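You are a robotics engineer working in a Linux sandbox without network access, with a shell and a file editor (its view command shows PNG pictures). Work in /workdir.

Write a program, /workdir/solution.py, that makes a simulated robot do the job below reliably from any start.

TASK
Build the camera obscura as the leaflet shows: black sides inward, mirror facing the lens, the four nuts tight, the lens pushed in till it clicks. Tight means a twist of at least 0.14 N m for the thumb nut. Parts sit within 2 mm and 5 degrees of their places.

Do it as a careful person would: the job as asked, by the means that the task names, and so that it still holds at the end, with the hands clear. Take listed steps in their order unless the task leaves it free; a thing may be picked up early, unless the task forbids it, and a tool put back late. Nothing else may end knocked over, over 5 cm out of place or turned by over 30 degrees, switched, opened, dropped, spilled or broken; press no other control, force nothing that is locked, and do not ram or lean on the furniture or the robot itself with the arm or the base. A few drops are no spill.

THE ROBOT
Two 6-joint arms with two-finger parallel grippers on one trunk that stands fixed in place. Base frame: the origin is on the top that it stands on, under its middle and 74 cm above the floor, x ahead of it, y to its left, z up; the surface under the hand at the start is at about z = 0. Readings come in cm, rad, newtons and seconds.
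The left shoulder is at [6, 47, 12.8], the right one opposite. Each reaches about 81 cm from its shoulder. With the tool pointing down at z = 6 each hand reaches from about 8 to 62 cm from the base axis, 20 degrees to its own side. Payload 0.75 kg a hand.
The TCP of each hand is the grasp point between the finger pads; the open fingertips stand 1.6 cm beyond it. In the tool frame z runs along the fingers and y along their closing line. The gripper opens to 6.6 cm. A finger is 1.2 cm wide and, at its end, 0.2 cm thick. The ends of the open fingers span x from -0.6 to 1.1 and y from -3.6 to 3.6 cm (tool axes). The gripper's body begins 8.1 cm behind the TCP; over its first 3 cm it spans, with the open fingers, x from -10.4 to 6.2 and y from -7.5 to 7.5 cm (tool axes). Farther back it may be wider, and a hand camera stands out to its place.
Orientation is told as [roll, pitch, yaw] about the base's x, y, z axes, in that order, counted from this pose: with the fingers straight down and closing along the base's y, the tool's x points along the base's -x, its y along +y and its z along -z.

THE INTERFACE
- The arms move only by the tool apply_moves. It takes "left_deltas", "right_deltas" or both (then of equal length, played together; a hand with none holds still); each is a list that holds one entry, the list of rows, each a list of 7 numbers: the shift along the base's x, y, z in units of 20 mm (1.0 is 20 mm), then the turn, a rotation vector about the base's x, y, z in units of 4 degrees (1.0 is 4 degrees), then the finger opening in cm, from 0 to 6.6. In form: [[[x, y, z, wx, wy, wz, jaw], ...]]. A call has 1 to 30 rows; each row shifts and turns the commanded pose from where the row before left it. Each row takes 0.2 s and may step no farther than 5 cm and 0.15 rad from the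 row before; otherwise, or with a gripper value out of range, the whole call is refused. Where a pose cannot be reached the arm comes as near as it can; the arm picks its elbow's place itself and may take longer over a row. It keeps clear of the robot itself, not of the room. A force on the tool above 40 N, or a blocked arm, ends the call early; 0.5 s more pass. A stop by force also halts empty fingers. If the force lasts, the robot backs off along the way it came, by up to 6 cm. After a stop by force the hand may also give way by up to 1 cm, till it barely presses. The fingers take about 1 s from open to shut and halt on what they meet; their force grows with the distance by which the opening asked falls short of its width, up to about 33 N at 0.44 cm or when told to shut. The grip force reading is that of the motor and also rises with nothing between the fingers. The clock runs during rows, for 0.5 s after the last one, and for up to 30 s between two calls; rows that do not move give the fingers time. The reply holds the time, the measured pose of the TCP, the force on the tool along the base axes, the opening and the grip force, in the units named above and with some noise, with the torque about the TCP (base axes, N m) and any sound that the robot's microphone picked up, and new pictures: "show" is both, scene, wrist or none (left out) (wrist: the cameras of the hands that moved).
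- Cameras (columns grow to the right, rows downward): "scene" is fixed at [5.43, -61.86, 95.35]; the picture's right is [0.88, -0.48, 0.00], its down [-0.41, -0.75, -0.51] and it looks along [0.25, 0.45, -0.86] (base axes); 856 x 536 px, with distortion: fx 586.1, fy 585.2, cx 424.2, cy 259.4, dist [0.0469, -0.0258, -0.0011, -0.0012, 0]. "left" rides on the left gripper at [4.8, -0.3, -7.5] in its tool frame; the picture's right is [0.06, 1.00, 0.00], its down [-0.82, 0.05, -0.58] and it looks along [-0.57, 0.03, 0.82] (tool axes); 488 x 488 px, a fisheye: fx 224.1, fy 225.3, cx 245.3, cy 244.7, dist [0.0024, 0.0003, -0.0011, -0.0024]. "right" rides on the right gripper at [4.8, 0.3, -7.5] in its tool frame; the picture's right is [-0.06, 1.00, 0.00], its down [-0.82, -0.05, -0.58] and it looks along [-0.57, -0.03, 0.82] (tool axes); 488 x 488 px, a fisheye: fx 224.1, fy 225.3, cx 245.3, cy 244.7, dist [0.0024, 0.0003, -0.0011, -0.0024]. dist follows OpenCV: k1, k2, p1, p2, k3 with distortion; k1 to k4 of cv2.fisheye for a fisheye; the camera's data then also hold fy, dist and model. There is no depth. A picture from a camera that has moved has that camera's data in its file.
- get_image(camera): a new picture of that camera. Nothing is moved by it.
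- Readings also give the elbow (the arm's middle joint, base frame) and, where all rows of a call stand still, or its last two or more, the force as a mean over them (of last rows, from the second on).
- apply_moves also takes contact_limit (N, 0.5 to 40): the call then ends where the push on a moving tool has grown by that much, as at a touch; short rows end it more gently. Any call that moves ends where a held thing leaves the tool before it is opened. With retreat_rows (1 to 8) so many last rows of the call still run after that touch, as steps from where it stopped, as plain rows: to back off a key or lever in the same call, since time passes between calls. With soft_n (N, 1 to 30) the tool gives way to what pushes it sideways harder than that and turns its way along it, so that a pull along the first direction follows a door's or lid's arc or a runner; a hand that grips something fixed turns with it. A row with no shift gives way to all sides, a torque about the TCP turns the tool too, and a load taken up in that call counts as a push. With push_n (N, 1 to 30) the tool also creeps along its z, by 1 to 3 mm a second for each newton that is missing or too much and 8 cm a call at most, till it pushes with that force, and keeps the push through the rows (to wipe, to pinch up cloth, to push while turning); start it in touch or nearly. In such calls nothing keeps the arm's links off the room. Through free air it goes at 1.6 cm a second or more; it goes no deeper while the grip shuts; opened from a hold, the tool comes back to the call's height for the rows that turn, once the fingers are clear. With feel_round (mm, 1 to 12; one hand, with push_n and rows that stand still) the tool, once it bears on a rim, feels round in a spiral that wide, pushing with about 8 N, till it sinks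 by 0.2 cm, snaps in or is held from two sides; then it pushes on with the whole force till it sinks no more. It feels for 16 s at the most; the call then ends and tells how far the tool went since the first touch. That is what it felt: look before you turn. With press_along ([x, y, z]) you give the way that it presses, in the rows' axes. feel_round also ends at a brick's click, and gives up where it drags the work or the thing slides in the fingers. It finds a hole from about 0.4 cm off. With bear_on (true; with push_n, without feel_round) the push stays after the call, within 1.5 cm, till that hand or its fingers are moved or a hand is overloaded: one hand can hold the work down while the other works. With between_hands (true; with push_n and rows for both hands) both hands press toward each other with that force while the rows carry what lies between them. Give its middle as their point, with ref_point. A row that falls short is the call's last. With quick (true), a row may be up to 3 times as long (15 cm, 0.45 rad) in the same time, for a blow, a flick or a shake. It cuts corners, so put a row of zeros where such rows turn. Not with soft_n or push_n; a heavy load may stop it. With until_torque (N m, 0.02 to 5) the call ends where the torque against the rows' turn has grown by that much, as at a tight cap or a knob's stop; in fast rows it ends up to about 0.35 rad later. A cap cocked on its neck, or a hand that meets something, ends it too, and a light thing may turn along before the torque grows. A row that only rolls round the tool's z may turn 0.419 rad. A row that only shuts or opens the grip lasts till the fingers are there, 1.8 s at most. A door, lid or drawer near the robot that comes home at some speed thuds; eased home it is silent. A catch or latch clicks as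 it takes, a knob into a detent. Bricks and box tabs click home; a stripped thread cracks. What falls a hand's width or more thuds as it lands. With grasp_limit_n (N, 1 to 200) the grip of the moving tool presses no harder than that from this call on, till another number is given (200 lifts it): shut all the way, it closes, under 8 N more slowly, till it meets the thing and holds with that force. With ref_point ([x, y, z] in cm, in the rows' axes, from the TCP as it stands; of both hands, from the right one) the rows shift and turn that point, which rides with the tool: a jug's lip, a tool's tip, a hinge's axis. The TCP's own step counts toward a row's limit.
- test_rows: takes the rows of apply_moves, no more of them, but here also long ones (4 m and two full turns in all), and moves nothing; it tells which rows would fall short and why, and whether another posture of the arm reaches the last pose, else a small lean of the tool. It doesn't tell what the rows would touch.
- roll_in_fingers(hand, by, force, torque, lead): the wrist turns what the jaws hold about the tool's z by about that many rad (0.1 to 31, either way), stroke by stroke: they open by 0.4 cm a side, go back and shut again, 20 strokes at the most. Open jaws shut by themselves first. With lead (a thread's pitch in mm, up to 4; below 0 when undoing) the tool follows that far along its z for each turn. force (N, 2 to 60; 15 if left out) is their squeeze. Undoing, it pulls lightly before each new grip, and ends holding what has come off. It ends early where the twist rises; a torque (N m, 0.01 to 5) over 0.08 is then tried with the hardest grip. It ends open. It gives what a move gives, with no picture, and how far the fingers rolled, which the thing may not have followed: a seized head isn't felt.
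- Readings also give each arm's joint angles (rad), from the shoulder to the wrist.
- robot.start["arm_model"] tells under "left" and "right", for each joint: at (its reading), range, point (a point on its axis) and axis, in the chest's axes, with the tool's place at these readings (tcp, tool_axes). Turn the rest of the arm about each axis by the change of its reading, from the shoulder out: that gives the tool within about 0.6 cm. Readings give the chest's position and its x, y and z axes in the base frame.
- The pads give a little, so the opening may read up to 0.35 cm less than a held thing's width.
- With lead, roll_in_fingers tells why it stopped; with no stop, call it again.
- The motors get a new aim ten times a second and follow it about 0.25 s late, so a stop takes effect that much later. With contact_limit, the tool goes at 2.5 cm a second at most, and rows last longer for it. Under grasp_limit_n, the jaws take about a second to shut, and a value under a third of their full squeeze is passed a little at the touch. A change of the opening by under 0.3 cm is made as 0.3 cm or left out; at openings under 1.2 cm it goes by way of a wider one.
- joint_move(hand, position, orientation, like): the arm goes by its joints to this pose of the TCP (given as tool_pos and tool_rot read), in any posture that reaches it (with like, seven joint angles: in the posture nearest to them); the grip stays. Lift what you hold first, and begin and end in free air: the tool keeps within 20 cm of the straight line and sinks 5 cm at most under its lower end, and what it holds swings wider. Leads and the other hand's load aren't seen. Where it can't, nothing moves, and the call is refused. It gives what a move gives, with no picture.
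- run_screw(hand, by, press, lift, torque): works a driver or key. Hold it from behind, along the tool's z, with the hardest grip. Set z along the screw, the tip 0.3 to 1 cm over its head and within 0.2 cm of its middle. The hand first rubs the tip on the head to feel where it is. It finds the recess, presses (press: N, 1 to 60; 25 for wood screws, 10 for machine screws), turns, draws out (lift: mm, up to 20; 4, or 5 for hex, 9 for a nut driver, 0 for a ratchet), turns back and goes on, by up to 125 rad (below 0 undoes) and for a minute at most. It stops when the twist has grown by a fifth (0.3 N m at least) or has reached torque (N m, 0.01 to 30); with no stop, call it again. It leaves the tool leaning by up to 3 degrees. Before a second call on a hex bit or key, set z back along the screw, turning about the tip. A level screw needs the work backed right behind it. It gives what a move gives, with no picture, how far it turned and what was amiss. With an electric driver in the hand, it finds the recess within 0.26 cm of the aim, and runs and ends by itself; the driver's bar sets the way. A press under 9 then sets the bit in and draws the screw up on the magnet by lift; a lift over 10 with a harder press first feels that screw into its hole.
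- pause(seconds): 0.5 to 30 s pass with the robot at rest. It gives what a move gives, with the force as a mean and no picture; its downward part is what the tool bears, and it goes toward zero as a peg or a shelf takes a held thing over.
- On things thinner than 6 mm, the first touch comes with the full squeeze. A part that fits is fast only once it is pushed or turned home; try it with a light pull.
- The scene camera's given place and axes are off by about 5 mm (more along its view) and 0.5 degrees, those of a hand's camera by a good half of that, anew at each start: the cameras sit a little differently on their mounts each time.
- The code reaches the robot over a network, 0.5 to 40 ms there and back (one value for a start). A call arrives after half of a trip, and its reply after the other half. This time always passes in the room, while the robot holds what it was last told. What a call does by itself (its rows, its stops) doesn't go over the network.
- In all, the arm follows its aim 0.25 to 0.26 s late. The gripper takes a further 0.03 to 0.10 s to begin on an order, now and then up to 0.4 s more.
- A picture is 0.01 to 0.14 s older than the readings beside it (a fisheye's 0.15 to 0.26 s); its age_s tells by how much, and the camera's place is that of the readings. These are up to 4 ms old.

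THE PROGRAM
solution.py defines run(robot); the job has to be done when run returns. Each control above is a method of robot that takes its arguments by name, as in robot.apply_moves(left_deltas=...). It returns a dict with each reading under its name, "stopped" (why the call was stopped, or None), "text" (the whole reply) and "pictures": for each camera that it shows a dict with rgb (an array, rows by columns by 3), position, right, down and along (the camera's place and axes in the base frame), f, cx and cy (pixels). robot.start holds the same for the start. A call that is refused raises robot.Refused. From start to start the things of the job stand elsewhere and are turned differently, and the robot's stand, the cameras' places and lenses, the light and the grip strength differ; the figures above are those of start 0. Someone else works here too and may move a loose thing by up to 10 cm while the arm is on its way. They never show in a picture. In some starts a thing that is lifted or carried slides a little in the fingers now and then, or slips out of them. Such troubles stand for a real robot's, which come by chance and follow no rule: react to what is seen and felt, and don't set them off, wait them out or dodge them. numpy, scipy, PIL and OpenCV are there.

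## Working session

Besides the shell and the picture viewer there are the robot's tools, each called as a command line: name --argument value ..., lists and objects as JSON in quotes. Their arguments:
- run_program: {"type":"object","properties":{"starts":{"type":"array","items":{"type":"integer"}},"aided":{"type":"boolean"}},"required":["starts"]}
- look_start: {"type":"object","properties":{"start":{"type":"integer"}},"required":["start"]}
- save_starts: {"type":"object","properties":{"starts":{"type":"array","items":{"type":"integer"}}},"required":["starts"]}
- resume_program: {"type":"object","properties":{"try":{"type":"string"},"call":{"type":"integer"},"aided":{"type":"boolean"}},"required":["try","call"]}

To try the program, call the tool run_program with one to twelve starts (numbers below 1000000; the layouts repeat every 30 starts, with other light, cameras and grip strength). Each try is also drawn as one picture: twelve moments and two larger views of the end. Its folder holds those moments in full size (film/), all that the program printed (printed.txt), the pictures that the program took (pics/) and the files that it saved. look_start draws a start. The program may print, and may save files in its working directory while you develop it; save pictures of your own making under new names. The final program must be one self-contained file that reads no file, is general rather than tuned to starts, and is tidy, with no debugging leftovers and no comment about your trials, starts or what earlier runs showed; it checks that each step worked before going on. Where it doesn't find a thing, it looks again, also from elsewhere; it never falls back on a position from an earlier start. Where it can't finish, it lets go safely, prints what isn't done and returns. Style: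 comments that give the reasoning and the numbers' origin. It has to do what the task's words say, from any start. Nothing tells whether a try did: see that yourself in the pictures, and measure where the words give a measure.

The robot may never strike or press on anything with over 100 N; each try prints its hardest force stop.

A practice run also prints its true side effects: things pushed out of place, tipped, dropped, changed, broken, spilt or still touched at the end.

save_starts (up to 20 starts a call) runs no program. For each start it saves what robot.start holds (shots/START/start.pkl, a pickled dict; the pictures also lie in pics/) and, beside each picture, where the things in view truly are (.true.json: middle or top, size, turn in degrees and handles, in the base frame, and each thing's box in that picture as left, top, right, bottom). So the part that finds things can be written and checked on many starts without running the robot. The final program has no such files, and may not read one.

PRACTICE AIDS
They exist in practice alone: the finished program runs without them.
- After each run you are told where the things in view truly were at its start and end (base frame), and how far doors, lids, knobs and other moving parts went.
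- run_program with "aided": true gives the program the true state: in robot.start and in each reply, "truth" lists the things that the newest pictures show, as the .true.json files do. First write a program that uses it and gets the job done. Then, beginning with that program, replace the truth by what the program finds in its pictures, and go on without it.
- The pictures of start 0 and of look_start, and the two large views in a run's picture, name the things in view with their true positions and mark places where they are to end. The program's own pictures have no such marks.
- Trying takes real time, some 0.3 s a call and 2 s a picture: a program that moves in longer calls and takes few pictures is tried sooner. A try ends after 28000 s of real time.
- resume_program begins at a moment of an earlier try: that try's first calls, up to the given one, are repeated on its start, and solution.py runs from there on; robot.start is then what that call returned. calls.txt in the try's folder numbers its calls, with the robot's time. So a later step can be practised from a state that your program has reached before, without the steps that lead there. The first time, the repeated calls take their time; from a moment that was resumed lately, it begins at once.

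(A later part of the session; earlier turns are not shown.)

```bash
cd /workdir; sed -n 1,330p src/i_hand.py
```

```text
from h_plan import *

# ---------------------------------------------------------------- watching the work

# How far things may lie off in a new picture: three shifts and three turns.
NEARBY = np.array([1, 1, .1, .001, .001, .1])  # a thing on the table
ASTRAY = np.array([.3, .3, .3, .05, .05, .05])  # a part that should be in its seat
WATCHER = np.repeat([.3, .4 * DEG], 3)  # one hand's camera, as judged from the other hand
# How a part may have moved between the pads: aside, down, and swung about the closing line.
SLIDES = np.array([shift(aside, 0, -down) @ about(1, swing * DEG) for aside in np.arange(-.6, .61, .075)
                   for down in np.arange(-.6, 1.3, .075) for swing in np.arange(-12, 13, 1.5)])
SLIDE_SIZES = np.hypot(norm(SLIDES[:, :3, 3]), 3 * SLIDES[:, 0, 2])
# How a thing on the table may have been nudged.
NUDGES = np.array([flat(x, y, yaw * DEG) for x in np.arange(-1.2, 1.21, .1) for y in np.arange(-1.2, 1.21, .1) for yaw in (0, -1.5, 1.5, -3, 3)])
FAR_OFF, CLOSE = (14, 10, 7, 4, 2.5, 1.5), (5, 3, 2, 1.5)  # how many pixels far edges are sought, round by round


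class Watcher(Planner):
    """While one hand works, the other looks on from the side. A hand's own camera cannot tell how a part has slid in it."""

    def refit(self, views, thing, play, reaches, **options):
        """Fits a thing to these pictures, and gives how well it then agrees."""
        others = [other for other in self.things + [arm.load for arm in self.arms] if other and other not in thing.members]
        return agreement(adjust(views, {thing: play}, others, reaches, **options))

    def best_fit(self, views, thing, frames, play, reaches, **options):
        """Fits a thing from each of these frames and keeps the best, the first if they are about as good."""
        fits = []
        for T in frames:
            thing.put(T)
            fits.append((self.refit(views, thing, play, reaches, **options), thing.T))
        best = np.argmax([fit + .03 * (number == 0) for number, (fit, _) in enumerate(fits)])
        thing.put(fits[best][1])
        self.show(getattr(thing, "name", "build")[:6] + " " + " ".join("%.2f" % f for f, _ in fits), views, thing.members, offset(frames[0], thing.T))  # dev
        return fits[best][0]

    def likeliest(self, views, thing, frames, step, doubts=None):
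        """Of many frames for a thing, the one that puts most of its edges, sampled every so many pixels, on the pictures' edges.

        doubts gives each frame the share of these that it forfeits beforehand; the faces then have to look plain too.
        """
        others = self.things + [arm.load for arm in self.arms if arm.load]
        found = [edges for view in views for member in thing.members for edges in [view.edges(member, others, step)] if edges]
        votes = sum(edges.votes(frames @ (inv(thing.T) @ edges.thing.T)) for edges in found)
        if doubts is not None:
            votes -= sum(doubts * len(edges.points) + 4 * edges.view.clutter(thing, others, frames) for edges in found)
        return frames[votes.argmax()] if found else thing.T

    def side_views(self, arm, holder, postures):
        """Postures from which this arm's camera sees the other's load when that has these postures, the best first."""
        bodies = [self.body(holder, q) for q in postures]
        skin = holder.load.shape.skin
        points = np.vstack([at(body[-1].T, skin[::len(skin) // 20 + 1]) for body in bodies])
        middle, closing, choices = points.mean(0), bodies[0][0].T[:3, 1], []
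        homeward = np.arctan2(*(arm.shoulder - middle)[1::-1])
        for side, up, far, lean, roll in np.random.default_rng(0).uniform([-1.9, .2, 15, 0, -2], [1.9, .9, 38, .9, 2], (1000, 5)):
            level = about(2, homeward + side + np.pi)
            sight, tool = (level @ about(1, up))[:3, 0], level @ about(1, -lean) @ about(2, roll) @ DOWN
            if sight @ (tool @ arm.mount)[:3, 2] > .75:
                q = arm.angles(shift(*middle - far * sight - at(tool, arm.mount[:3, 3])) @ tool)
                choices.append((strain(q) + (far / 20) ** 2 + 2 * up ** 2 + 2 * (1 - abs(sight @ closing)) ** 2, q))
        seen, way = [], [part for q, body in zip(postures, bodies) for part in body + arm_parts(holder, q)]
        for cost, q in sorted(choices, key=lambda choice: choice[0]):
            hand = hand_parts(arm.pose(q), OPEN) if cost < np.inf and len(seen) < 12 else None
            if hand and clearance(hand + arm_parts(arm, q)[1:], way) > 3 and self.room(arm, q) > 2.5:
                eye = at(hand[0].T, arm.mount[:3, 3])
                blinds = self.things + [Thing(RAIL_SHAPE, hand[0].T), hand[0]] + [part for body in bodies for part in body[:2]]
                seen.append((cost + 6 * np.mean(cast(blinds, eye, unit(points - eye))[0] < norm(points - eye) - .3), q))
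        return [q for _, q in sorted(seen, key=lambda choice: choice[0])]

    def look_on(self, holder, low):
        """Brings the free hand to where it sees the held part, now and in the low posture."""
        arm = self.other(holder)
        arm.jaw = OPEN
        for q in self.side_views(arm, holder, [holder.q, low])[:3]:
            try:
                return self.travel(arm, q)
            except Trouble:
                continue
        self.park(arm)  # the working hand's own camera has to do

    def fit_build(self, views, reaches, *more):
        """Finds the camera obscura as built so far in the views of both hands, as the readings of the first one place it."""
        build, watcher = Group(*self.built, *more), {views[1]: WATCHER}
        fit = self.refit(views, build, NEARBY, reaches, shaky=watcher)
        if fit < .5:  # a narrow search can settle on the wrong one of two like edges
            fit = self.best_fit(views, build, [build.T, self.likeliest(views[:1], build, build.T @ NUDGES, 12)], NEARBY, CLOSE, shaky=watcher)
        return fit

    def see_build(self, arm, reaches):
        """Takes a picture with each hand, and finds the build in them."""
        self.send({one: [] for one in self.arms}, 2, "wrist")
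        views = [self.view(arm), self.view(self.other(arm))]
        if arm.load:
            arm.load.T = arm.pose() @ arm.hold
        before = self.base.T  # dev
        fit = self.fit_build(views, reaches)
        self.show("build %.2f" % fit, views, self.built, offset(before, self.base.T))  # dev
        self.record("build", views)  # dev
        return views, fit

    def find_build(self, arm):
        """Finds the build in a new picture of this hand alone."""
        self.send({arm: []}, 2, "wrist")
        view, build = self.view(arm), Group(*self.built)
        self.best_fit([view], build, [build.T, self.likeliest([view], build, build.T @ NUDGES, 12)], NEARBY, FAR_OFF)

    def see_load(self, views):
        """Measures whether the part has slid or swung between the pads since it was last seen. Gives how far."""
        arm = views[0].arm
        part, tool = arm.load, arm.pose()
        pads = flat(*at(tool, PADS)[:2], yaw_of(tool @ about(2, np.pi / 2)) - np.pi / 2, at(tool, PADS)[2])
        frames = pads @ SLIDES @ (inv(pads) @ part.T)
        way = offset(part.T, self.likeliest(views, part, frames, 4, .04 * np.minimum(SLIDE_SIZES, .8)))
        far = norm(at(moved(part.T, way), part.shape.skin) - at(part.T, part.shape.skin)).max()
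        # The pictures tell it to about 2 mm, no better than the grasp itself was known. So small changes count half.
        part.T = moved(part.T, way * (.5 + .5 * ramp(far, .2, .4)))
        arm.hold = inv(tool) @ part.T
        self.show("load %.2f" % far, views, [part], way)  # dev
        return far


# ---------------------------------------------------------------- taking and placing


SHOULDER = np.eye(6)[1]
PRESS = .5  # with its aim this far past a touch, the soft shoulder presses with 2 to 4 N
CREEP = .5  # cm, times the sine and cosine of the lean
GOLDEN = 2.4  # steps of this angle never repeat a direction


class Insertion:
    """Takes a held part through the gates of its seat.

    The arm cannot aim as finely as the seats demand. So the shoulder lets the part down onto each rim ever so
    lightly while waist and wrist stroke it to and fro, each time in a new direction, till it sinks in.
    """

    def __init__(self, rig, arm, seat, T, attempt):
        self.rig, self.arm, self.seat, self.T = rig, arm, seat, T
        # A part that bears on one corner swings between the pads; every other attempt swings it back.
        self.gates = [gate.reversed() if attempt % 2 else gate for gate in seat.gates]
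        self.pose, self.aside, self.strokes = self.gates[0].pose, np.zeros(6), 20 * attempt
        self.log = ""  # dev

    def way(self, height):
        return self.rig.base.T @ shift(*self.seat.out * height) @ self.T

    def tool(self, height):
        return self.way(height) @ twist(self.aside) @ self.pose @ inv(self.arm.hold)

    def where(self, q=None):
        """The part's height, and how far it lies off its way."""
        T = self.arm.pose(q) @ self.arm.hold @ inv(self.pose)
        height = ((inv(self.rig.base.T) @ T)[:3, 3] - self.T[:3, 3]) @ self.seat.out
        return height, untwist(inv(self.way(height)) @ T) - self.aside

    def lowered(self, q, height):
        """That posture with the shoulder turned till the part is at this height."""
        now, lower = self.where(q)[0], self.where(q + .01 * SHOULDER)[0]
        return q + .01 * SHOULDER * (height - now) / (lower - now)

    def line_up(self):
        """Brings the part before its seat, till the pictures confirm how it is held."""
        arm, rig = self.arm, self.rig
        rig.see_load(rig.see_build(arm, FAR_OFF)[0])
        for _ in range(3):
            rig.settle(arm, self.tool(self.seat.depth + 1), .15, arm.hold[:3, 3], 3)
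            if rig.see_load(rig.see_build(arm, CLOSE)[0]) < .3:
                break

    def back_out(self):
        """Draws the part out of its seat; if that way is beyond reach, the hand just rises."""
        self.pose, self.aside, end = self.gates[0].pose, np.zeros(6), self.seat.depth + 2
        try:
            path = self.rig.line(self.arm, self.tool(end), .7)
        except Trouble:
            path = np.array([raised(self.arm.q, height) for height in np.linspace(0, end - self.where()[0], 12)[1:]])
        self.rig.follow({self.arm: path}, free=False)

    def slide(self, end):
        """Goes straight in to about that height, letting the seat guide the hand. False at a jam."""
        aim = height = self.where()[0]
        while aim > end + .2 and height < aim + 1:
            aim = max(end, aim - 1.5)
            self.rig.glide(self.arm, self.tool(aim), .5, free=False)
            height = self.where()[0]
            self.rig.tell("   slide %.2f h %.2f" % (aim, height), self.arm, self.tool(height))  # dev
        return height < aim + 1

    def hover(self, rim, **options):
        """Brings the part just over the rim, to where the shoulder alone can let it down."""
        q = within_reach(self.arm, self.tool(rim))
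        for _ in range(4):
            self.rig.follow({self.arm: np.array([self.lowered(q, rim + .35)])}, **options)
            height, off = self.where()[0], self.where(self.lowered(self.arm.q, rim))[1]
            self.rig.tell("   hover h %.2f %s" % (height, (off * [10, 10, 10, 57, 57, 57]).round(1)), self.arm)  # dev
            if height > rim + .1 and norm(off * [1, 1, 1, 5, 5, 8]) < .13:
                break

    def stroke(self, ways, path):
        self.rig.stroke(self.arm, self.arm.hold, ways, path)

    def feel(self, gate, end):
        """Six growing strokes while the shoulder comes down, its aim to that height. Gives the height reached."""
        beats, q, (height, off) = np.arange(24), self.arm.q, self.where()
        angles = (self.strokes + beats // 4) * GOLDEN
        mix = np.c_[np.cos(angles), np.sin(angles), np.sin(.7 * angles)][:, :len(gate.ways)]
        sizes = np.sin((beats + 1) * np.pi / 2) * np.linspace(.9, 1.5, len(beats))
        self.strokes += 6
        # Under the push a leaning hand gives way and creeps where its fingers point; the strokes' middle draws back as much.
        fingers, out = inv(self.arm.hold)[:3, 2], self.seat.out @ self.T[:3, :3]
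        back = CREEP * (fingers @ out) * (fingers - (fingers @ out) * out) * ramp(beats, 6, 23)[:, None]
        middle = np.c_[back - np.clip(off[:3], -.3, .3), np.zeros((len(beats), 3))]
        path = np.linspace(self.lowered(q, min(end + PRESS + .2, height - .01)), self.lowered(q, end), len(beats))
        self.stroke(middle + sizes[:, None] * mix @ gate.ways, path)
        self.log += " %.2f" % self.where()[0]  # dev
        self.rig.tell("  gate %.1f feel h %.2f" % (gate.level, self.where()[0]), self.arm, self.tool(self.where()[0]))  # dev
        return self.where()[0]

    def press(self, height):
        """Takes the shoulder's aim down to that height. Gives the height reached."""
        self.rig.follow({self.arm: np.linspace(self.arm.q, self.lowered(self.arm.q, height), 3)[1:]}, free=False)
        return self.where()[0]

    def astray(self):
        return norm(self.where()[1][:3] + self.aside[:3]) > .55

    def enter(self):
        """True once the part has passed all gates, as felt and then seen."""
        rims, misses, height = {gate: gate.level for gate in self.gates}, 0, np.inf
        while open_gates := [gate for gate in rims if height > rims[gate] - .3]:
            gate, rim = open_gates[0], rims[open_gates[0]]
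            self.pose = gate.pose
            if misses or height > rim + .8:
                self.hover(rim, free=gate is self.gates[0])
            height = self.feel(gate, rim - PRESS)
            if rim - .3 < height < rim - .08 and not self.astray():  # the rim may be lower than thought
                height = self.feel(gate, height - PRESS)
            misses = 0 if height < rim - .3 else misses + 1
            if misses == 3 or height > gate.level + .35 or self.astray() and not misses:
                return False
            if misses:
                rims[gate] = max(height, gate.level - .15)
                self.aside = .3 * np.array([np.cos(self.strokes), np.sin(self.strokes)]) @ gate.ways[:2]
        self.rig.see_load(self.rig.see_build(self.arm, CLOSE)[0])
        (height, off), gate = self.where(), self.gates[-1]
        self.log += " seen %.2f/%.2f" % (height, height + np.cross(off[3:], gate.corner)[2])  # dev
        return height + np.cross(off[3:], gate.corner)[2] < gate.level - .15 and not self.astray()

    def run(self):
        """True once the part is home, or so near that it can drop there."""
        if not self.enter():
            return False
        self.pose, drop = EYE, self.seat.drop
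        return self.slide(drop + .3) and self.press(drop - PRESS * (.5 if drop else 1.5)) < drop + 1


WOUND = 2.85  # the roll joint's reach to either side, less a margin
PITCH = .07  # of the rods' thread
THREAD = .45  # how far above the plate a nut takes the thread, so it is down after some six and a half turns
TIGHT = .14


class Screwing(Insertion):
    """Runs a nut down by long rolls of the wrist alone; the other joints keep their aims and so hold the hand over the rod."""

    def line_up(self):
        """With the wrist wound up, the first roll takes the nut almost a turn onto the thread."""
        self.T = self.T @ about(2, within_reach(self.arm, self.tool(0))[5] + WOUND - .05)
        self.rig.travel(self.arm, within_reach(self.arm, self.tool(self.seat.depth + 2.5)))
        super().line_up()

    def roll(self, end, step=.4, **options):
        """Turns the last joint to that reading. False if the call was stopped."""
        arm = self.arm
        count = min(int(abs(end - arm.aim[5]) / step) + 1, 30)
        row = [0, 0, 0, *arm.as_read(arm.aim)[:3, 2] * (end - arm.aim[5]) / count / (4 * DEG), arm.jaw]
        reply = self.rig.call("apply_moves", **{arm.name + "_deltas": [[row] * count]}, quick=True, **options)
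        arm.aim = arm.q + droop(arm.q) if reply["stopped"] or "out of reach" in reply["text"] else np.r_[arm.aim[:5], end]
        t = self.rig.truth("nut", self.way(0)[:3, 3])  # dev
        print("   roll %.2f q5 %.3f h %.2f off %s T %s gap %.2f grip %s z %s clock %s %s" % (end, arm.q[5], self.where()[0], ((arm.pose() @ arm.hold)[:2, 3] - self.way(0)[:2, 3]) * 10, reply[arm.name + "_wrist_torque"], arm.gap, reply[arm.name + "_grip_force"], t and (t["centre"][2], t["yaw"], t["tilt"]), reply["clock"], (reply["stopped"] or "")[:70]), flush=True)  # dev
        return not reply["stopped"]

    def caught(self):
        """Whether the nut resists when the hand tugs it to and fro, along the closing line, with 2 or 3 N."""
        arm, aim, places = self.arm, self.arm.aim, []
        for side in (1, -1):
            self.rig.send({arm: [aim + self.rig.levers(arm, EYE, [side * Y])[0]]}, 1)
            places.append(arm.pose()[:3, 3])
        self.rig.send({arm: [aim]})
        self.log += " tug %.2f" % norm(places[0] - places[1])  # dev
        return norm(places[0] - places[1]) < 1.1 * STROKE

    def see_nut(self, view):
        """Fits the nut, and with it the build, to the hand's own picture. False if it does not show."""
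        rig, nut, play = self.rig, self.arm.load, NEARBY * [1, 1, .2, 1, 1, .01]
        before = nut.T = self.way(self.height)
        fit = rig.refit([view], nut, play, FAR_OFF)
        if fit < .45:
            fit = rig.best_fit([view], nut, [nut.T, rig.likeliest([view], nut, before @ NUDGES[::5], 5)], play, CLOSE)
        rig.show("nut %.2f" % fit, [view], [nut], offset(before, nut.T))  # dev
        rig.record("nut", [view])  # dev
        way = offset(before, nut.T)[:2]
        shown = fit > (.25 if norm(way) < .5 else .55)  # a far jump has to be clear
        if shown:
            Group(*rig.built).put(shift(*way) @ rig.base.T)
        return shown

    def regrip(self, start, squeeze):
        """Lets go, rolls back to that reading, centres the roll axis on the nut and grips again, with so many newtons."""
        arm, rig = self.arm, self.rig
        for _ in range(3):
            rig.grip(arm, 3.2)
            self.roll(start, show="wrist")
            view = rig.view(arm)
            if not self.see_nut(view):  # from higher up the whole build shows
                rig.glide(arm, shift(z=3) @ arm.pose())
                rig.find_build(arm)
                self.see_nut(rig.view(arm))
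            axis = flat(*self.way(0)[:2, 3], yaw_of(arm.pose()) + np.pi, DECK + .1) @ pinch(0, 0, .2)
            rig.settle(arm, axis @ twist(arm.error[16:] * [1, 1, 0, 1, 1, 0]), .08, PADS, 4)
            rig.send({arm: [arm.q]})
            print("   nut in tool", at(inv(arm.pose()), self.way(self.height)[:3, 3]), "tips %.2f" % (at(arm.pose(), (0, 0, TIP))[2] - DECK))  # dev
            rig.grip(arm, 0, grasp_limit_n=squeeze)
            if abs(arm.gap - HANDLING["nut"].width) < .13:
                return
        raise Lost(arm.load)

    def tighten(self):
```

```bash
cd /workdir; sed -n 331,610p src/i_hand.py
```

```text
        """Turns on in small steps with the hardest grip. True once the twist is enough, False if the nut still runs.

        The reading holds 0.02 N m of friction and scatters by 0.03, so four readings are averaged. The pads slip at about 0.2.
        """
        arm, twists = self.arm, []
        self.regrip(0, 200)
        for _ in range(14):
            self.roll(arm.aim[5] + .04, .015)
            twists.append(-arm.pose()[:3, 2] @ self.rig.reply[arm.name + "_wrist_torque"])
            if len(twists) >= 4 and not .045 < np.mean(twists[-4:]) < TIGHT + .05:
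                break
        self.log += " T" + "".join(" %.0f" % (100 * t) for t in twists[-4:])  # dev
        self.rig.send({arm: [arm.q]})
        return np.mean(twists[-4:]) > TIGHT + .02

    def wind(self, stroke):
        """One more stroke; true if the nut is then tight. A light grip gives way where the roll is a little off centre and
        so leaves the base in place; the last strokes are slower and firmer, so that the nut's landing is felt."""
        self.height = max(0, THREAD - PITCH * stroke * WOUND / np.pi)
        self.regrip(-WOUND, 6 if stroke < 5 else 12)
        if stroke < 5:
            self.roll(WOUND)
            return False
        self.log += " s%d" % stroke  # dev
        return (not self.roll(WOUND, .2, until_torque=.05) or stroke > 6) and self.tighten()

    def run_down(self):
        """Stroke after stroke till the nut is tight. If that fails, it is left on its rod to be looked at anew."""
        arm, nut = self.arm, self.arm.load
        arm.width = 0  # the fingers open and shut on it from now on
        try:
            tight = any(map(self.wind, range(16)))
        except Trouble:
            tight = False
        self.rig.grip(arm, 3.2, grasp_limit_n=200)
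        if not tight:
            arm.load = None
            raise Lost(nut)

    def run(self):
        arm, gate = self.arm, self.gates[0]
        self.hover(gate.level)
        if self.feel(gate, THREAD - .35) > THREAD + .15:
            self.feel(gate, THREAD - .4)
        self.rig.send({arm: [arm.q + SHOULDER * arm.stick(arm.q)]})
        self.roll(WOUND, .3)
        self.rig.send({arm: [arm.q]})
        if not self.caught():
            self.roll(-WOUND, .3)
            return False
        self.run_down()
        return True


class LevelInsertion(Insertion):
    """For the lens, which goes in level. The sticky shoulder would spoil its height, so it rests till the lens has entered."""
    NIMBLE = dict(joints=(0, 2, 3, 4, 5), weight=(.7, 1, 1, 1, 2, 2))

    def lowered(self, q, height):
        way = np.r_[self.seat.out @ self.T[:3, :3] * (height - self.where(q)[0]), 0, 0, 0]
        return q + self.rig.levers(self.arm, self.arm.hold, way, **self.NIMBLE)

    def stroke(self, ways, path):
        self.rig.stroke(self.arm, self.arm.hold, ways, path, **self.NIMBLE)

    def run(self):
        """Pushes ever harder till the lens is heard to snap in. It looks home before that, so only the sound tells."""
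        arm, rig, clicks = self.arm, self.rig, self.rig.clicks
        if not self.enter():
            return False
        rig.send({arm: [arm.q]})
        holder = rig.other(arm)
        held = rig.clicks == clicks and rig.hold_down(holder)
        # With no hand on the build, the lens itself has to bear down on it.
        entry, start, inward = arm.pose(), self.where()[0], rig.base.T[:3, :3] @ -self.seat.out
        way = inward - [0, 0, 0 if held else .4]
        for force in range(6, 35, 4):
            if rig.clicks > clicks or self.where()[0] < -.8:
                break
            aim = arm.bearing(within_reach(arm, shift(*inward * (start - self.where()[0] + .1)) @ entry), arm.hold[:3, 3], force * way)
            done = rig.send({arm: np.linspace(arm.aim, aim, 4)[1:]}, 3)
            r = rig.reply  # dev
            print("push", force, "h %.2f" % self.where()[0], self.where()[1] * [10, 10, 10, 57, 57, 57], "dq", (arm.aim - arm.q) * 1000, r[arm.name + "_wrist_force"], r[arm.name + "_wrist_torque"], r[holder.name + "_wrist_force"], rig.truth("base", rig.base.middle), flush=True)  # dev
            self.log += " p%d %.2f %.0f" % (force, self.where()[0], (np.array(r[arm.name + "_wrist_force"]) @ rig.base.T[:3, :3])[0])  # dev
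            if not done:
                break
        rig.send({arm: np.linspace(arm.aim, arm.q, 4)[1:]})
        if held:
            rig.send({holder: np.linspace(holder.aim, holder.q, 4)[1:]})
            rig.withdraw(holder, 0)
            if rig.clicks == clicks:
                rig.look_on(arm, arm.q)
        return rig.clicks > clicks


class Hands(Watcher):
    def see_part(self, view, part, reaches, turns=(0,)):
        """Fits a part on the table to a close view. Gives how far it lay off; if it is gone, it is lost."""
        before, part.pivot = part.T, frame(axes=part.T[:3, :3].T)
        fit = self.best_fit([view], part, [part.T @ about(2, angle * DEG) for angle in turns], NEARBY, reaches)
        if fit < .45:  # a shadow's edge may have drawn the fit aside
            level = part.T @ part.pivot
            fit = self.best_fit([view], part, [part.T, self.likeliest([view], part, level @ NUDGES @ inv(part.pivot), 5)], NEARBY, CLOSE)
        count, _, bare = Search([view], []).cover(part, view)
        print("   bare %.2f of %d" % (bare / (count + 1), count))  # dev
        if fit < .2 or bare > .5 * count + 20 and part.name not in ("screen", "mirror block"):
            raise Lost(part)
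        return offset(before, part.T)

    def take(self, part, carry):
        """True once the hand holds the part clear of its place; False if it lies otherwise than the plan had it."""
        arm, grasp, handling = carry.arm, carry.grasp, HANDLING[part.name]
        print("  take", part.name, arm.name, "cost %.1f lean %.0f" % (carry.cost, np.arccos(-grasp[2, 2]) / DEG), "relay" * (not carry.goal.seat))  # dev
        self.park(self.other(arm))
        arm.jaw, part.T = handling.opening, carry.start.T
        # Which way a post's grooves face shows well only from this near.
        turns = (0, 90, 180, 270) if part.kind is KINDS["post"] else (0,)
        back = max(6, (part.T[2, 2] > .9) * (part.shape.high[2] + 1 - at(grasp, (0, 0, TIP))[2]))
        off = self.see_part(self.look_from(arm, within_reach(arm, part.T @ grasp @ shift(z=-back))), part, FAR_OFF, turns)
        if norm(off[:3]) > 1.2 or norm(off[3:]) > .3 and len(handling.twins) < 12:
            return False
        self.settle(arm, part.T @ grasp @ shift(z=-3), .2)
        self.see_part(self.snap(arm), part, CLOSE)
        self.settle(arm, part.T @ grasp, .1, PADS)
        tool = part.T @ grasp
        self.send({arm: [arm.q]}, 1, "wrist")  # aimed at where they are, the joints do not creep on while the fingers shut
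        self.see_part(self.view(arm), part, CLOSE[2:])
        self.tell("at grasp", arm, tool)  # dev
        self.grip(arm, 0)
        self.tell("shut", arm, tool)  # dev
        width = handling.width * (np.abs(grasp[:2, 1]).sum() if part.name == "post" else 1)  # a post may be taken by its corners
        if abs(arm.gap - width + .1) > min(.3 + (width - handling.width) / 2, width / 3):
            self.grip(arm, handling.opening)
            raise Lost(part)
        # The fingers centre the part along their closing line; along the other two axes it lies as they met it.
        arm.load, arm.width, arm.hold = part, arm.gap, shift(*(inv(arm.pose()) @ tool)[:3, 3] * [1, 0, 1]) @ inv(grasp)
        self.things.remove(part)
        part.pivot = EYE
        if not self.on_base(part.T):
            part.home = Goal(part.T, carry.start.away, kind=part.kind)
        self.glide(arm, shift(*carry.start.away + [0, 0, 1]) @ arm.pose(), 1)
        return True

    def set_down(self, arm, goal):
        """Puts the held part on the table, or back into its stand."""
        part, tool = arm.load, goal.T @ inv(arm.hold)
        self.travel(arm, within_reach(arm, shift(*goal.away + [0, 0, .5]) @ tool))
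        self.settle(arm, shift(*goal.away - [0, 0, .8]) @ tool, .2, arm.hold[:3, 3], 3)
        if goal.kind.stand is STAND:  # shaken across, a panel finds its slot
            path = self.line(arm, shift(z=.3) @ tool, .07)
            self.stroke(arm, arm.hold, np.sin(np.arange(len(path)) * np.pi / 2)[:, None] * Y, path)
        self.glide(arm, shift(z=-.25) @ tool, .3, free=False)
        self.release(arm, min(arm.width + .45, OPEN))
        part.become(goal.kind, flat(*offset(goal.T, part.T)[:2], 0) @ goal.T)
        self.withdraw(arm, max(arm.jaw, HANDLING[part.name].opening))

    def put_aside(self, arm):
        """Puts the held part back where it came from or, if that is too awkward as it is now held, on a free spot."""
        part, grasp = arm.load, inv(arm.hold)
        goal = self.easiest(part, arm, grasp, [part.home], HANDLING[part.name].loose)[1]
        if not goal and not KINDS[part.name].stand:
            goal = self.easiest(part, arm, grasp, self.upright_spots(part, [(arm, grasp, 0)]) + [part.home], HANDLING[part.name].loose)[1]
        self.set_down(arm, goal or part.home)

    def release(self, arm, opening):
        self.send({arm: [arm.q]})  # else the hand would spring aside as the fingers part
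        part, arm.load = arm.load, None
        part.T = arm.pose() @ arm.hold
        self.things.append(part)
        self.grip(arm, opening)

    def withdraw(self, arm, opening):
        """Opens the fingers and draws them back along their own line."""
        self.grip(arm, opening)
        for far in (6, 4, 2):
            if strain(arm.angles(arm.pose() @ shift(z=-far))) < np.inf:
                return self.glide(arm, arm.pose() @ shift(z=-far))

    def insert(self, arm, seat, T):
        """Brings the held part into its seat; T is its frame on the base."""
        method = {"lens": LevelInsertion, "nut": Screwing}.get(seat.name, Insertion)
        if method is not Screwing:  # a rolling hand needs all the room round it
            first = method(self, arm, seat, T, 0)
            self.travel(arm, within_reach(arm, first.tool(seat.depth + 2.5)))
            self.look_on(arm, within_reach(arm, first.tool(0)))
        for attempt in range(8):
            insertion = method(self, arm, seat, T, attempt)
            insertion.line_up()
            done = False  # dev
            try:
                if insertion.run():
                    done = True  # dev
                    return
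            except Lost:
                raise
            except Trouble:
                self.say("TROUBLE within", __import__("sys").exc_info()[1])  # dev
                pass
            finally:  # dev
                self.say(seat.name[:4], arm.name[0], "%.0f" % (np.arccos(-arm.pose()[2, 2]) / DEG), done, insertion.log, "h %.2f" % insertion.where()[0])  # dev
            insertion.back_out()
        self.see_load(self.see_build(arm, FAR_OFF)[0])
        raise Trouble("the " + seat.name + " does not go into its seat")

    def hold_down(self, arm):
        """Presses on the top plate with shut fingers: left to itself, the build slides at about 18 N. False if this hand cannot."""
        for tool in self.footholds(arm):
            try:
                self.grip(arm, 0)
                self.travel(arm, arm.angles(shift(z=3) @ tool))
            except Trouble:
                continue
            self.settle(arm, shift(z=1) @ tool, .15, (0, 0, TIP), 4)
            self.glide(arm, shift(z=-.3) @ tool, .3, free=False)
            self.send({arm: np.linspace(arm.aim, arm.bearing(arm.q, (0, 0, TIP), np.array([0, 0, -18])), 5)[1:]}, 2)
            self.tell("hold", arm, tool)  # dev
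            return True
        return False

    def rattle(self, arm, size):
        """Shakes the loosened fingers sideways, so that the part between them finds its way down."""
        beats, across = np.arange(1, 25)[:, None] * 2 * np.pi, arm.pose()[:3, 1]
        upright = inv(arm.pose()) @ flat(*arm.pose()[:2, 3], np.arctan2(across[1], across[0]), arm.pose()[2, 3])
        self.stroke(arm, upright, size * (np.sin(beats / 6) * X + .8 * np.sin(beats / 8) * Y))

    def seated(self, arm, part, seat, T, slack=1):
        """Whether the released part is seen to be home. It may also rest on a rim, all round or with one edge."""
        views, _ = self.see_build(arm, CLOSE)
        half = part.shape.high[:2] - part.shape.middle[:2]
        tilted = [shift(z=.1 * half[k]) @ about(1 - k, angle) for k in (0, 1) for angle in (.1, -.1) if half.min() > 2]
        for _ in range(2):
            frames = [self.base.T @ shift(*seat.out * height) @ T @ tilt for height, tilt in [(0, EYE), (.4, EYE)] + [(0, tilt) for tilt in tilted]]
            fit = self.best_fit(views, part, frames, ASTRAY, CLOSE)
            if fit > .4:
                break
            part.T = self.base.T @ shift(*seat.out * .2) @ T  # the hand may see too little of the build without it
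            self.fit_build(views, FAR_OFF, part)
        self.record("seated", views)  # dev
        off = offset(T @ shift(*part.shape.middle), inv(self.base.T) @ part.T @ shift(*part.shape.middle))
        self.check(part, T, fit, off)  # dev
        if fit < .15:
            raise Lost(part)
        return off[:3] @ seat.out < .2 * slack and norm(off[3:5]) < 4 * DEG * slack

    def let_go(self, arm, seat, T):
        """Releases the part in its seat. True if it is seen to be home, also once the hand has left it."""
        part, handling = arm.load, HANDLING[arm.load.name]
        fast = seat.name in ("nut", "lens")  # these have been felt or heard to be home
        self.release(arm, max(handling.width + .35, arm.jaw))
        try:
            for size in () if fast else (1, 1.2, 1.4, 1, 1.6):
                if self.seated(arm, part, seat, T):
                    break
                self.rattle(arm, size)
        finally:
            self.withdraw(arm, handling.loose)
        return fast or self.seated(arm, part, seat, T, 1.3)

    def carry_out(self, part, carry):
        """Takes the part and puts it down at the goal, or fits it there. Gives the seat if it is then home in one."""
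        arm, seat = carry.arm, carry.goal.seat
        self.grudges[arm, carry.grasp.tobytes()] += 1.5
        if self.take(part, carry):
            if seat:
                T = min(seat.frames, key=lambda T: norm(offset(self.base.T @ T, carry.goal.T)[3:]))
                self.insert(arm, seat, T)
                return self.secure(part, seat, T) if self.let_go(arm, seat, T) else None
            self.set_down(arm, carry.goal)
            self.say("relay", part.name[:4], arm.name[0], part.middle.round())  # dev
        self.grudges[arm, carry.grasp.tobytes()] -= 1.5
        return None

    def secure(self, part, seat, T):
        part.become(KINDS[part.name], self.base.T @ T)
        self.built.append(part)
        return seat
```

```bash
cd /workdir; cat src/f_rig.py
```

```text
from e_find import *

# ---------------------------------------------------------------- moving


class Trouble(Exception):
    """A step did not work."""


class Stuck(Exception):
    """The job cannot go on."""


class Lost(Trouble):
    """A part is not where it was thought to be."""

    def __init__(self, part):
        super().__init__("the " + part.name + " is lost")
        self.part = part


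FINE = np.array([.6, 1.5, .8, 1.5, 1.5, 2]) * 1e-3  # a joint this near its goal is left alone (about 0.4 mm each)
HOME = np.array([0, -.35, 1.75, 0, 1.74, 0])  # the hand 28 cm ahead of its shoulder, pointing down from 28 cm
STRAIGHT = np.arctan2(ELBOW_OUT, UPPER_ARM)  # the elbow's reading when the arm is stretched


def strain(q):
    """How awkward a posture is: 0 when easy, infinite when too near a joint's end or full stretch."""
    if q is None or (q < LOW + .07).any() or (q > HIGH - .07).any() or q[2] < STRAIGHT + 20 * DEG or q[4] < .3:
        return np.inf
    return (max(0, STRAIGHT + 50 * DEG - q[2]) / (15 * DEG)) ** 2 + (max(0, abs(q[3]) - .9) / .5) ** 2


def within_reach(arm, T):
    q = arm.angles(T)
    if q is None:
        raise Trouble("a pose is out of reach")
    return q


def raised(q, height):
    """The posture with the wrist that much higher, drawn in as far as reach demands."""
    T = links(q)[2]
    wrist = T[:3, 3] - HAND * T[:3, 2]
    top = wrist[2] + height
    radius = min(norm(wrist[:2]), np.sqrt(max(max(norm(wrist), 57) ** 2 - top ** 2, 100)))
    higher = joint_angles(shift(*(unit(wrist[:2]) * radius - wrist[:2]), height) @ T)
    if higher is None:
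        return q
    higher[5] = q[5] + wrap(higher[5] - q[5])
    return np.clip(higher, LOW + .07, HIGH - .07)


def detour(start, goal, free):
    """Grows random trees of free moves from both ends, upward and toward the drawn-in posture, till they meet."""
    trees, dice = ([[start]], [[goal]]), np.random.default_rng(0)
    for side in (0, 1) * 150:
        chain = trees[side][dice.integers(len(trees[side]))]
        via = raised(chain[-1], dice.uniform(0, 8))
        via = via + dice.uniform(0, 1) ** 2 * (HOME - via) * [.3, 1, 1, 1, 1, 0] + dice.normal(0, [.1, .04, .06, .06, .06, .3])
        if (via > LOW + .07).all() and (via < HIGH - .07).all() and strain(via) < np.inf and free([chain[-1], via]):
            trees[side].append(chain + [via])
            other = min(trees[1 - side], key=lambda other: norm((other[-1] - via) * [3, 3, 2, 1, 1, .5]))
            if free([via, other[-1]]):
                way = (chain + [via] + other[::-1])[::1 - 2 * side]
                for k in range(len(way) - 2, 0, -1):
                    if free([way[k - 1], way[k + 1]]):
                        del way[k]
                return way
    return None


class Rig:
    """The robot with its two arms, and the things that it has to keep clear of."""

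    def __init__(self, robot):
        self.robot, self.reply, self.things, self.clicks = robot, robot.start, [], 0
        self.floor = ROD_TOP  # till all things are found, the hands stay above the tallest
        self.left, self.right = self.arms = [Arm(name, robot.start) for name in ("left", "right")]
        self.fixed = [Thing(MAST, EYE, "mast"), Thing(POLE, EYE, "mast"), *[Thing(ARM_FOOT, shift(*arm.shoulder[:2]), "foot") for arm in self.arms]]

    def other(self, arm):
        return self.right if arm is self.left else self.left

    def call(self, control, **arguments):
        self.reply = getattr(self.robot, control)(**arguments)
        self.clicks += any(sound in self.reply["text"] for sound in ("click", "snap"))
        if "heard" in self.reply["text"]: self.say(*[line for line in self.reply["text"].split("\n") if "heard" in line])  # dev
        for arm in self.arms:
            arm.note(self.reply)
        return self.reply

    def send(self, aims, still=0, show="none", **options):
        """Takes each arm's motors through its list of aims. False if the call was stopped."""
        rows = {arm: arm.rows(path) for arm, path in aims.items()}
        count = max(map(len, rows.values())) + still
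        rows = {arm: (some + [[0] * 6 + [arm.jaw]] * count)[:count] for arm, some in rows.items()}
        for first in range(0, count, 30):
            deltas = {arm.name + "_deltas": [some[first:first + 30]] for arm, some in rows.items()}
            reply = self.call("apply_moves", show=show if first + 30 >= count else "none", **deltas, **options)
            if reply["stopped"] or "out of reach" in reply["text"]:
                print("   stop:", reply["stopped"], [line[:150] for line in reply["text"].split("\n") if "reach" in line])  # dev
                for arm in aims:
                    arm.aim = arm.q + droop(arm.q)
                if "left the tool" in reply["text"]:  # the fingers need time to show whether they are empty
                    self.call("pause", seconds=1.5)
                    self.check_grips()
                return False
        for arm, path in aims.items():
            arm.aim = path[-1] if len(path) else arm.aim
        self.check_grips()
        return True

    def check_grips(self):
        for arm in self.arms:
            if arm.load and arm.gap < .4 * arm.width:
                part, arm.load = arm.load, None
                part.T = arm.pose() @ arm.hold
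                raise Lost(part)

    def follow(self, paths, free=True, **options):
        """Moves along joint paths, each aim leading its joint by what friction holds back.

        The aim drifts a little with every row. In free air it is therefore reckoned anew from where the joints stop,
        and a joint that falls short after turning back shows that its dead zone is wider than thought.
        """
        before, aims, ways = {arm: arm.q for arm in paths}, {}, {}
        for arm, path in paths.items():
            ways[arm] = np.clip(np.diff([arm.q, *path], axis=0) * len(path) / FINE / 1.5, -1, 1)
            ways[arm] *= np.abs(ways[arm]) > .66
            aims[arm] = path + ways[arm] * arm.stick(path[-1])
        done = self.send(aims, **options)
        for arm, path in paths.items():
            way, short = ways[arm][-1], path[-1] - arm.q
            sliding = (np.abs(arm.q - before[arm]) > FINE) & (np.abs(way) == 1) & done & free
            if len(path) < 4:
                arm.play = np.maximum(arm.play + .12 * sliding * (way == -arm.heading) * np.clip(short * way, -.008, .008), .001)
            arm.heading = np.where(sliding, way, arm.heading * (way == 0))
            if done and free:
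                lead = arm.stick(arm.q)
                arm.aim = np.where(sliding, arm.aim - short * (1 if len(path) > 1 else .6), np.clip(arm.aim, arm.q - lead, arm.q + lead))
        return done

    def line(self, arm, T, step=1.5):
        """Joint angles along the straight way to a pose."""
        start = arm.pose()
        way = offset(start, T)
        count = int(max(norm(way[:3]) / step, norm(way[3:]) / .1)) + 1
        path = [arm.angles(moved(start, way * (k + 1) / count)) for k in range(count)]
        if any(q is None or (q < LOW).any() or (q > HIGH).any() or abs(q[5] - arm.q[5]) > 2 for q in path):
            raise Trouble("a straight move is out of reach")

    def glide(self, arm, T, step=1.5, **options):
        return self.follow({arm: self.line(arm, T, step)}, **options)

    def approach(self, arm, T, point, spare=.006, **options):
        """A short move to pose T. If the shoulder, by far the stickiest joint, would turn by less than spare, it
        rests, and the other joints bring this point of the tool to its place."""
        path = self.line(arm, T)
        if len(path) == 1 and abs(path[0, 1] - arm.q[1]) < spare:
            joints, weight, here = [0, 2, 3, 4, 5], np.repeat([1, 6], 3), arm.pose() @ shift(*point)
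            levers = np.array([offset(here, arm.pose(arm.q + step) @ shift(*point)) for step in 1e-5 * np.eye(6)[joints]]) / 1e-5
            change = np.linalg.lstsq((levers * weight).T, offset(here, T @ shift(*point)) * weight, rcond=.02)[0]
            path = np.array([arm.q + np.insert(change, 1, 0)])
        return self.follow({arm: path}, **options)

    def settle(self, arm, T, within=.1, point=(0, 0, 0), rounds=8):
        """Corrects in free air till that point of the tool is so near its place; in height twice as much is let pass."""
        for _ in range(rounds):
            miss = (at(arm.pose(), point) - at(T, point)) * [1, 1, .5]
            if norm(miss) < within and norm(offset(arm.pose(), T)[3:]) < .4 * DEG + within / 20:
                return True
            self.approach(arm, T, point)
        return False

    def levers(self, arm, hold, ways, joints=(0, 3, 4, 5), weight=(1, 1, .3, 3, 3, 10)):
        """The turns of these joints, by default waist and wrist, that shift and turn the frame that the tool holds in these ways."""
        steps, here = np.eye(6)[list(joints)], inv(arm.pose() @ hold)
        levers = np.array([untwist(here @ arm.pose(arm.q + step) @ hold) for step in 1e-5 * steps]) / 1e-5
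        return np.multiply(ways, weight) @ np.linalg.pinv(levers * weight) @ steps

    def stroke(self, arm, hold, ways, path=None, **options):
        """Takes the frame that the tool holds through small shifts and turns, a row each.
        Shoulder and elbow are too sticky for that; they may follow a path of their own."""
        aims = (arm.q if path is None else path) + self.levers(arm, hold, ways, **options)
        return self.send({arm: aims + np.sign(np.diff([arm.q, *aims], axis=0).round(5)) * arm.stick(arm.q)}, 1)

    def grip(self, arm, opening, still=1, **options):
        arm.jaw = opening
        return self.send({arm: []}, still, **options)

    def body(self, arm, q, gap=None):
        """The hand and what it holds."""
        tool = arm.pose(q)
        held = [Thing(arm.load.shape, tool @ arm.hold, arm.load.name)] if arm.load else []
        return hand_parts(tool, arm.gap if gap is None else gap) + held

    def robot_parts(self, arm):
        """What this arm's hand and camera have to reckon with of the robot."""
        other = self.other(arm)
        return self.fixed + arm_parts(other, other.q) + self.body(other, other.q)

    def room(self, arm, q, far=4.):
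        """How far the hand, its load and the forearm are from everything in this posture."""
        body, (upper, fore) = self.body(arm, q), arm_parts(arm, q)
        obstacles = self.things + self.robot_parts(arm)
        far = clearance(body, obstacles + [upper], min(far, min(map(lowest, body)) - self.floor))
        return clearance([fore], obstacles, far)

    def sweep(self, arm, postures, pace=1.):
        """Joint angles, row by row, straight through these postures: 3.5 cm or 0.12 rad a row at most."""
        path = []
        for a, b in zip(postures, postures[1:]):
            poses = [links(q)[2] for q in np.linspace(a, b, 7)]
            ways = np.array([offset(*pair) for pair in zip(poses, poses[1:])]) * 6 / pace
            path += list(np.linspace(a, b, int(max(norm(ways[:, :3]).max() / 3.5, norm(ways[:, 3:]).max() / .12)) + 2)[1:])

    def route(self, arm, goal):
        """A way to this posture that keeps 2.5 cm from things, or as far as its nearer end allows."""
        start = arm.q
        ends = [(links(q)[2][:3, 3], self.room(arm, q, 2.5)) for q in (start, goal)]

        def clear(q):
            need = min(2.5, *[room - .15 + .15 * norm(links(q)[2][:3, 3] - place) for place, room in ends])
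            return self.room(arm, q, need) >= need

        def free(way):
            path = self.sweep(arm, way)
            return all(clear(q) for q in path[::2]) and all(clear(q) for q in path[1::2])

        ways = [[start, goal], *[[start, raised(start, h), raised(goal, h), goal] for h in (4, 8, 13, 19)]]
        way = next(filter(free, ways), None) or detour(start, goal, free)
        if way is None:
            raise Trouble("no clear way for the " + arm.name + " arm")
        return self.sweep(arm, way, .8 if arm.load else 1)

    def travel(self, arm, goal, **options):
        for _ in range(3):  # on a long way the aim may drift out of reach
            if self.follow({arm: self.route(arm, goal)}, **options):
                return
            if self.reply["stopped"]:
                break
        raise Trouble("the " + arm.name + " arm was stopped on its way")

    def park(self, arm):
        if np.abs(arm.q - HOME)[:5].max() > .2:
            self.travel(arm, np.r_[HOME[:5], arm.q[5]])

    def view(self, arm):
        """The view in the last reply."""
        robot = [part for part in self.robot_parts(arm) if part.name not in KINDS]
        return View(arm, self.reply["pictures"][arm.name], robot + arm_parts(arm, arm.q)[:1])

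    def snap(self, arm):
        self.send({arm: []}, 1, "wrist")
        return self.view(arm)

    def vantage(self, arm, point, distance, yaw):
        """An easy, clear posture with that point in the open part of the picture, the hand turned about so."""
        outward, choices = unit(np.r_[point[:2] - arm.shoulder[:2], 0]), []
        for lean, extra in itertools.product((0, 12, 24, 36, 48), (0, .3, -.3)):
            axes = turn(np.cross(outward, [0, 0, 1]) * lean * DEG) @ (about(2, yaw + extra) @ DOWN)[:3, :3]
            eye = point - distance * axes @ unit(np.array([-.08, 0, 1]))
            q = arm.angles(frame(eye - axes @ arm.mount[:3, 3], axes))
            choices.append((strain(q) + (lean / 25) ** 2 + abs(extra), q))
        for cost, q in sorted(choices, key=lambda choice: choice[0]):
            if cost < np.inf and self.room(arm, q) >= 3:
                return q
        return None

    def look_at(self, arm, point, distance, roll=0.):
        """A list with a view of that point, or an empty one if the arm cannot get there."""
        q = self.vantage(arm, point, distance, np.arctan2(*(point - arm.shoulder)[1::-1]) - roll)
        try:
            return [] if q is None else [self.look_from(arm, q)]
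        except Trouble:
            return []

    def look_from(self, arm, q):
        # A picture is up to 0.26 s old, so the hand rests for two rows first.
        self.travel(arm, q, still=2, show="wrist")
        return self.view(arm)
```

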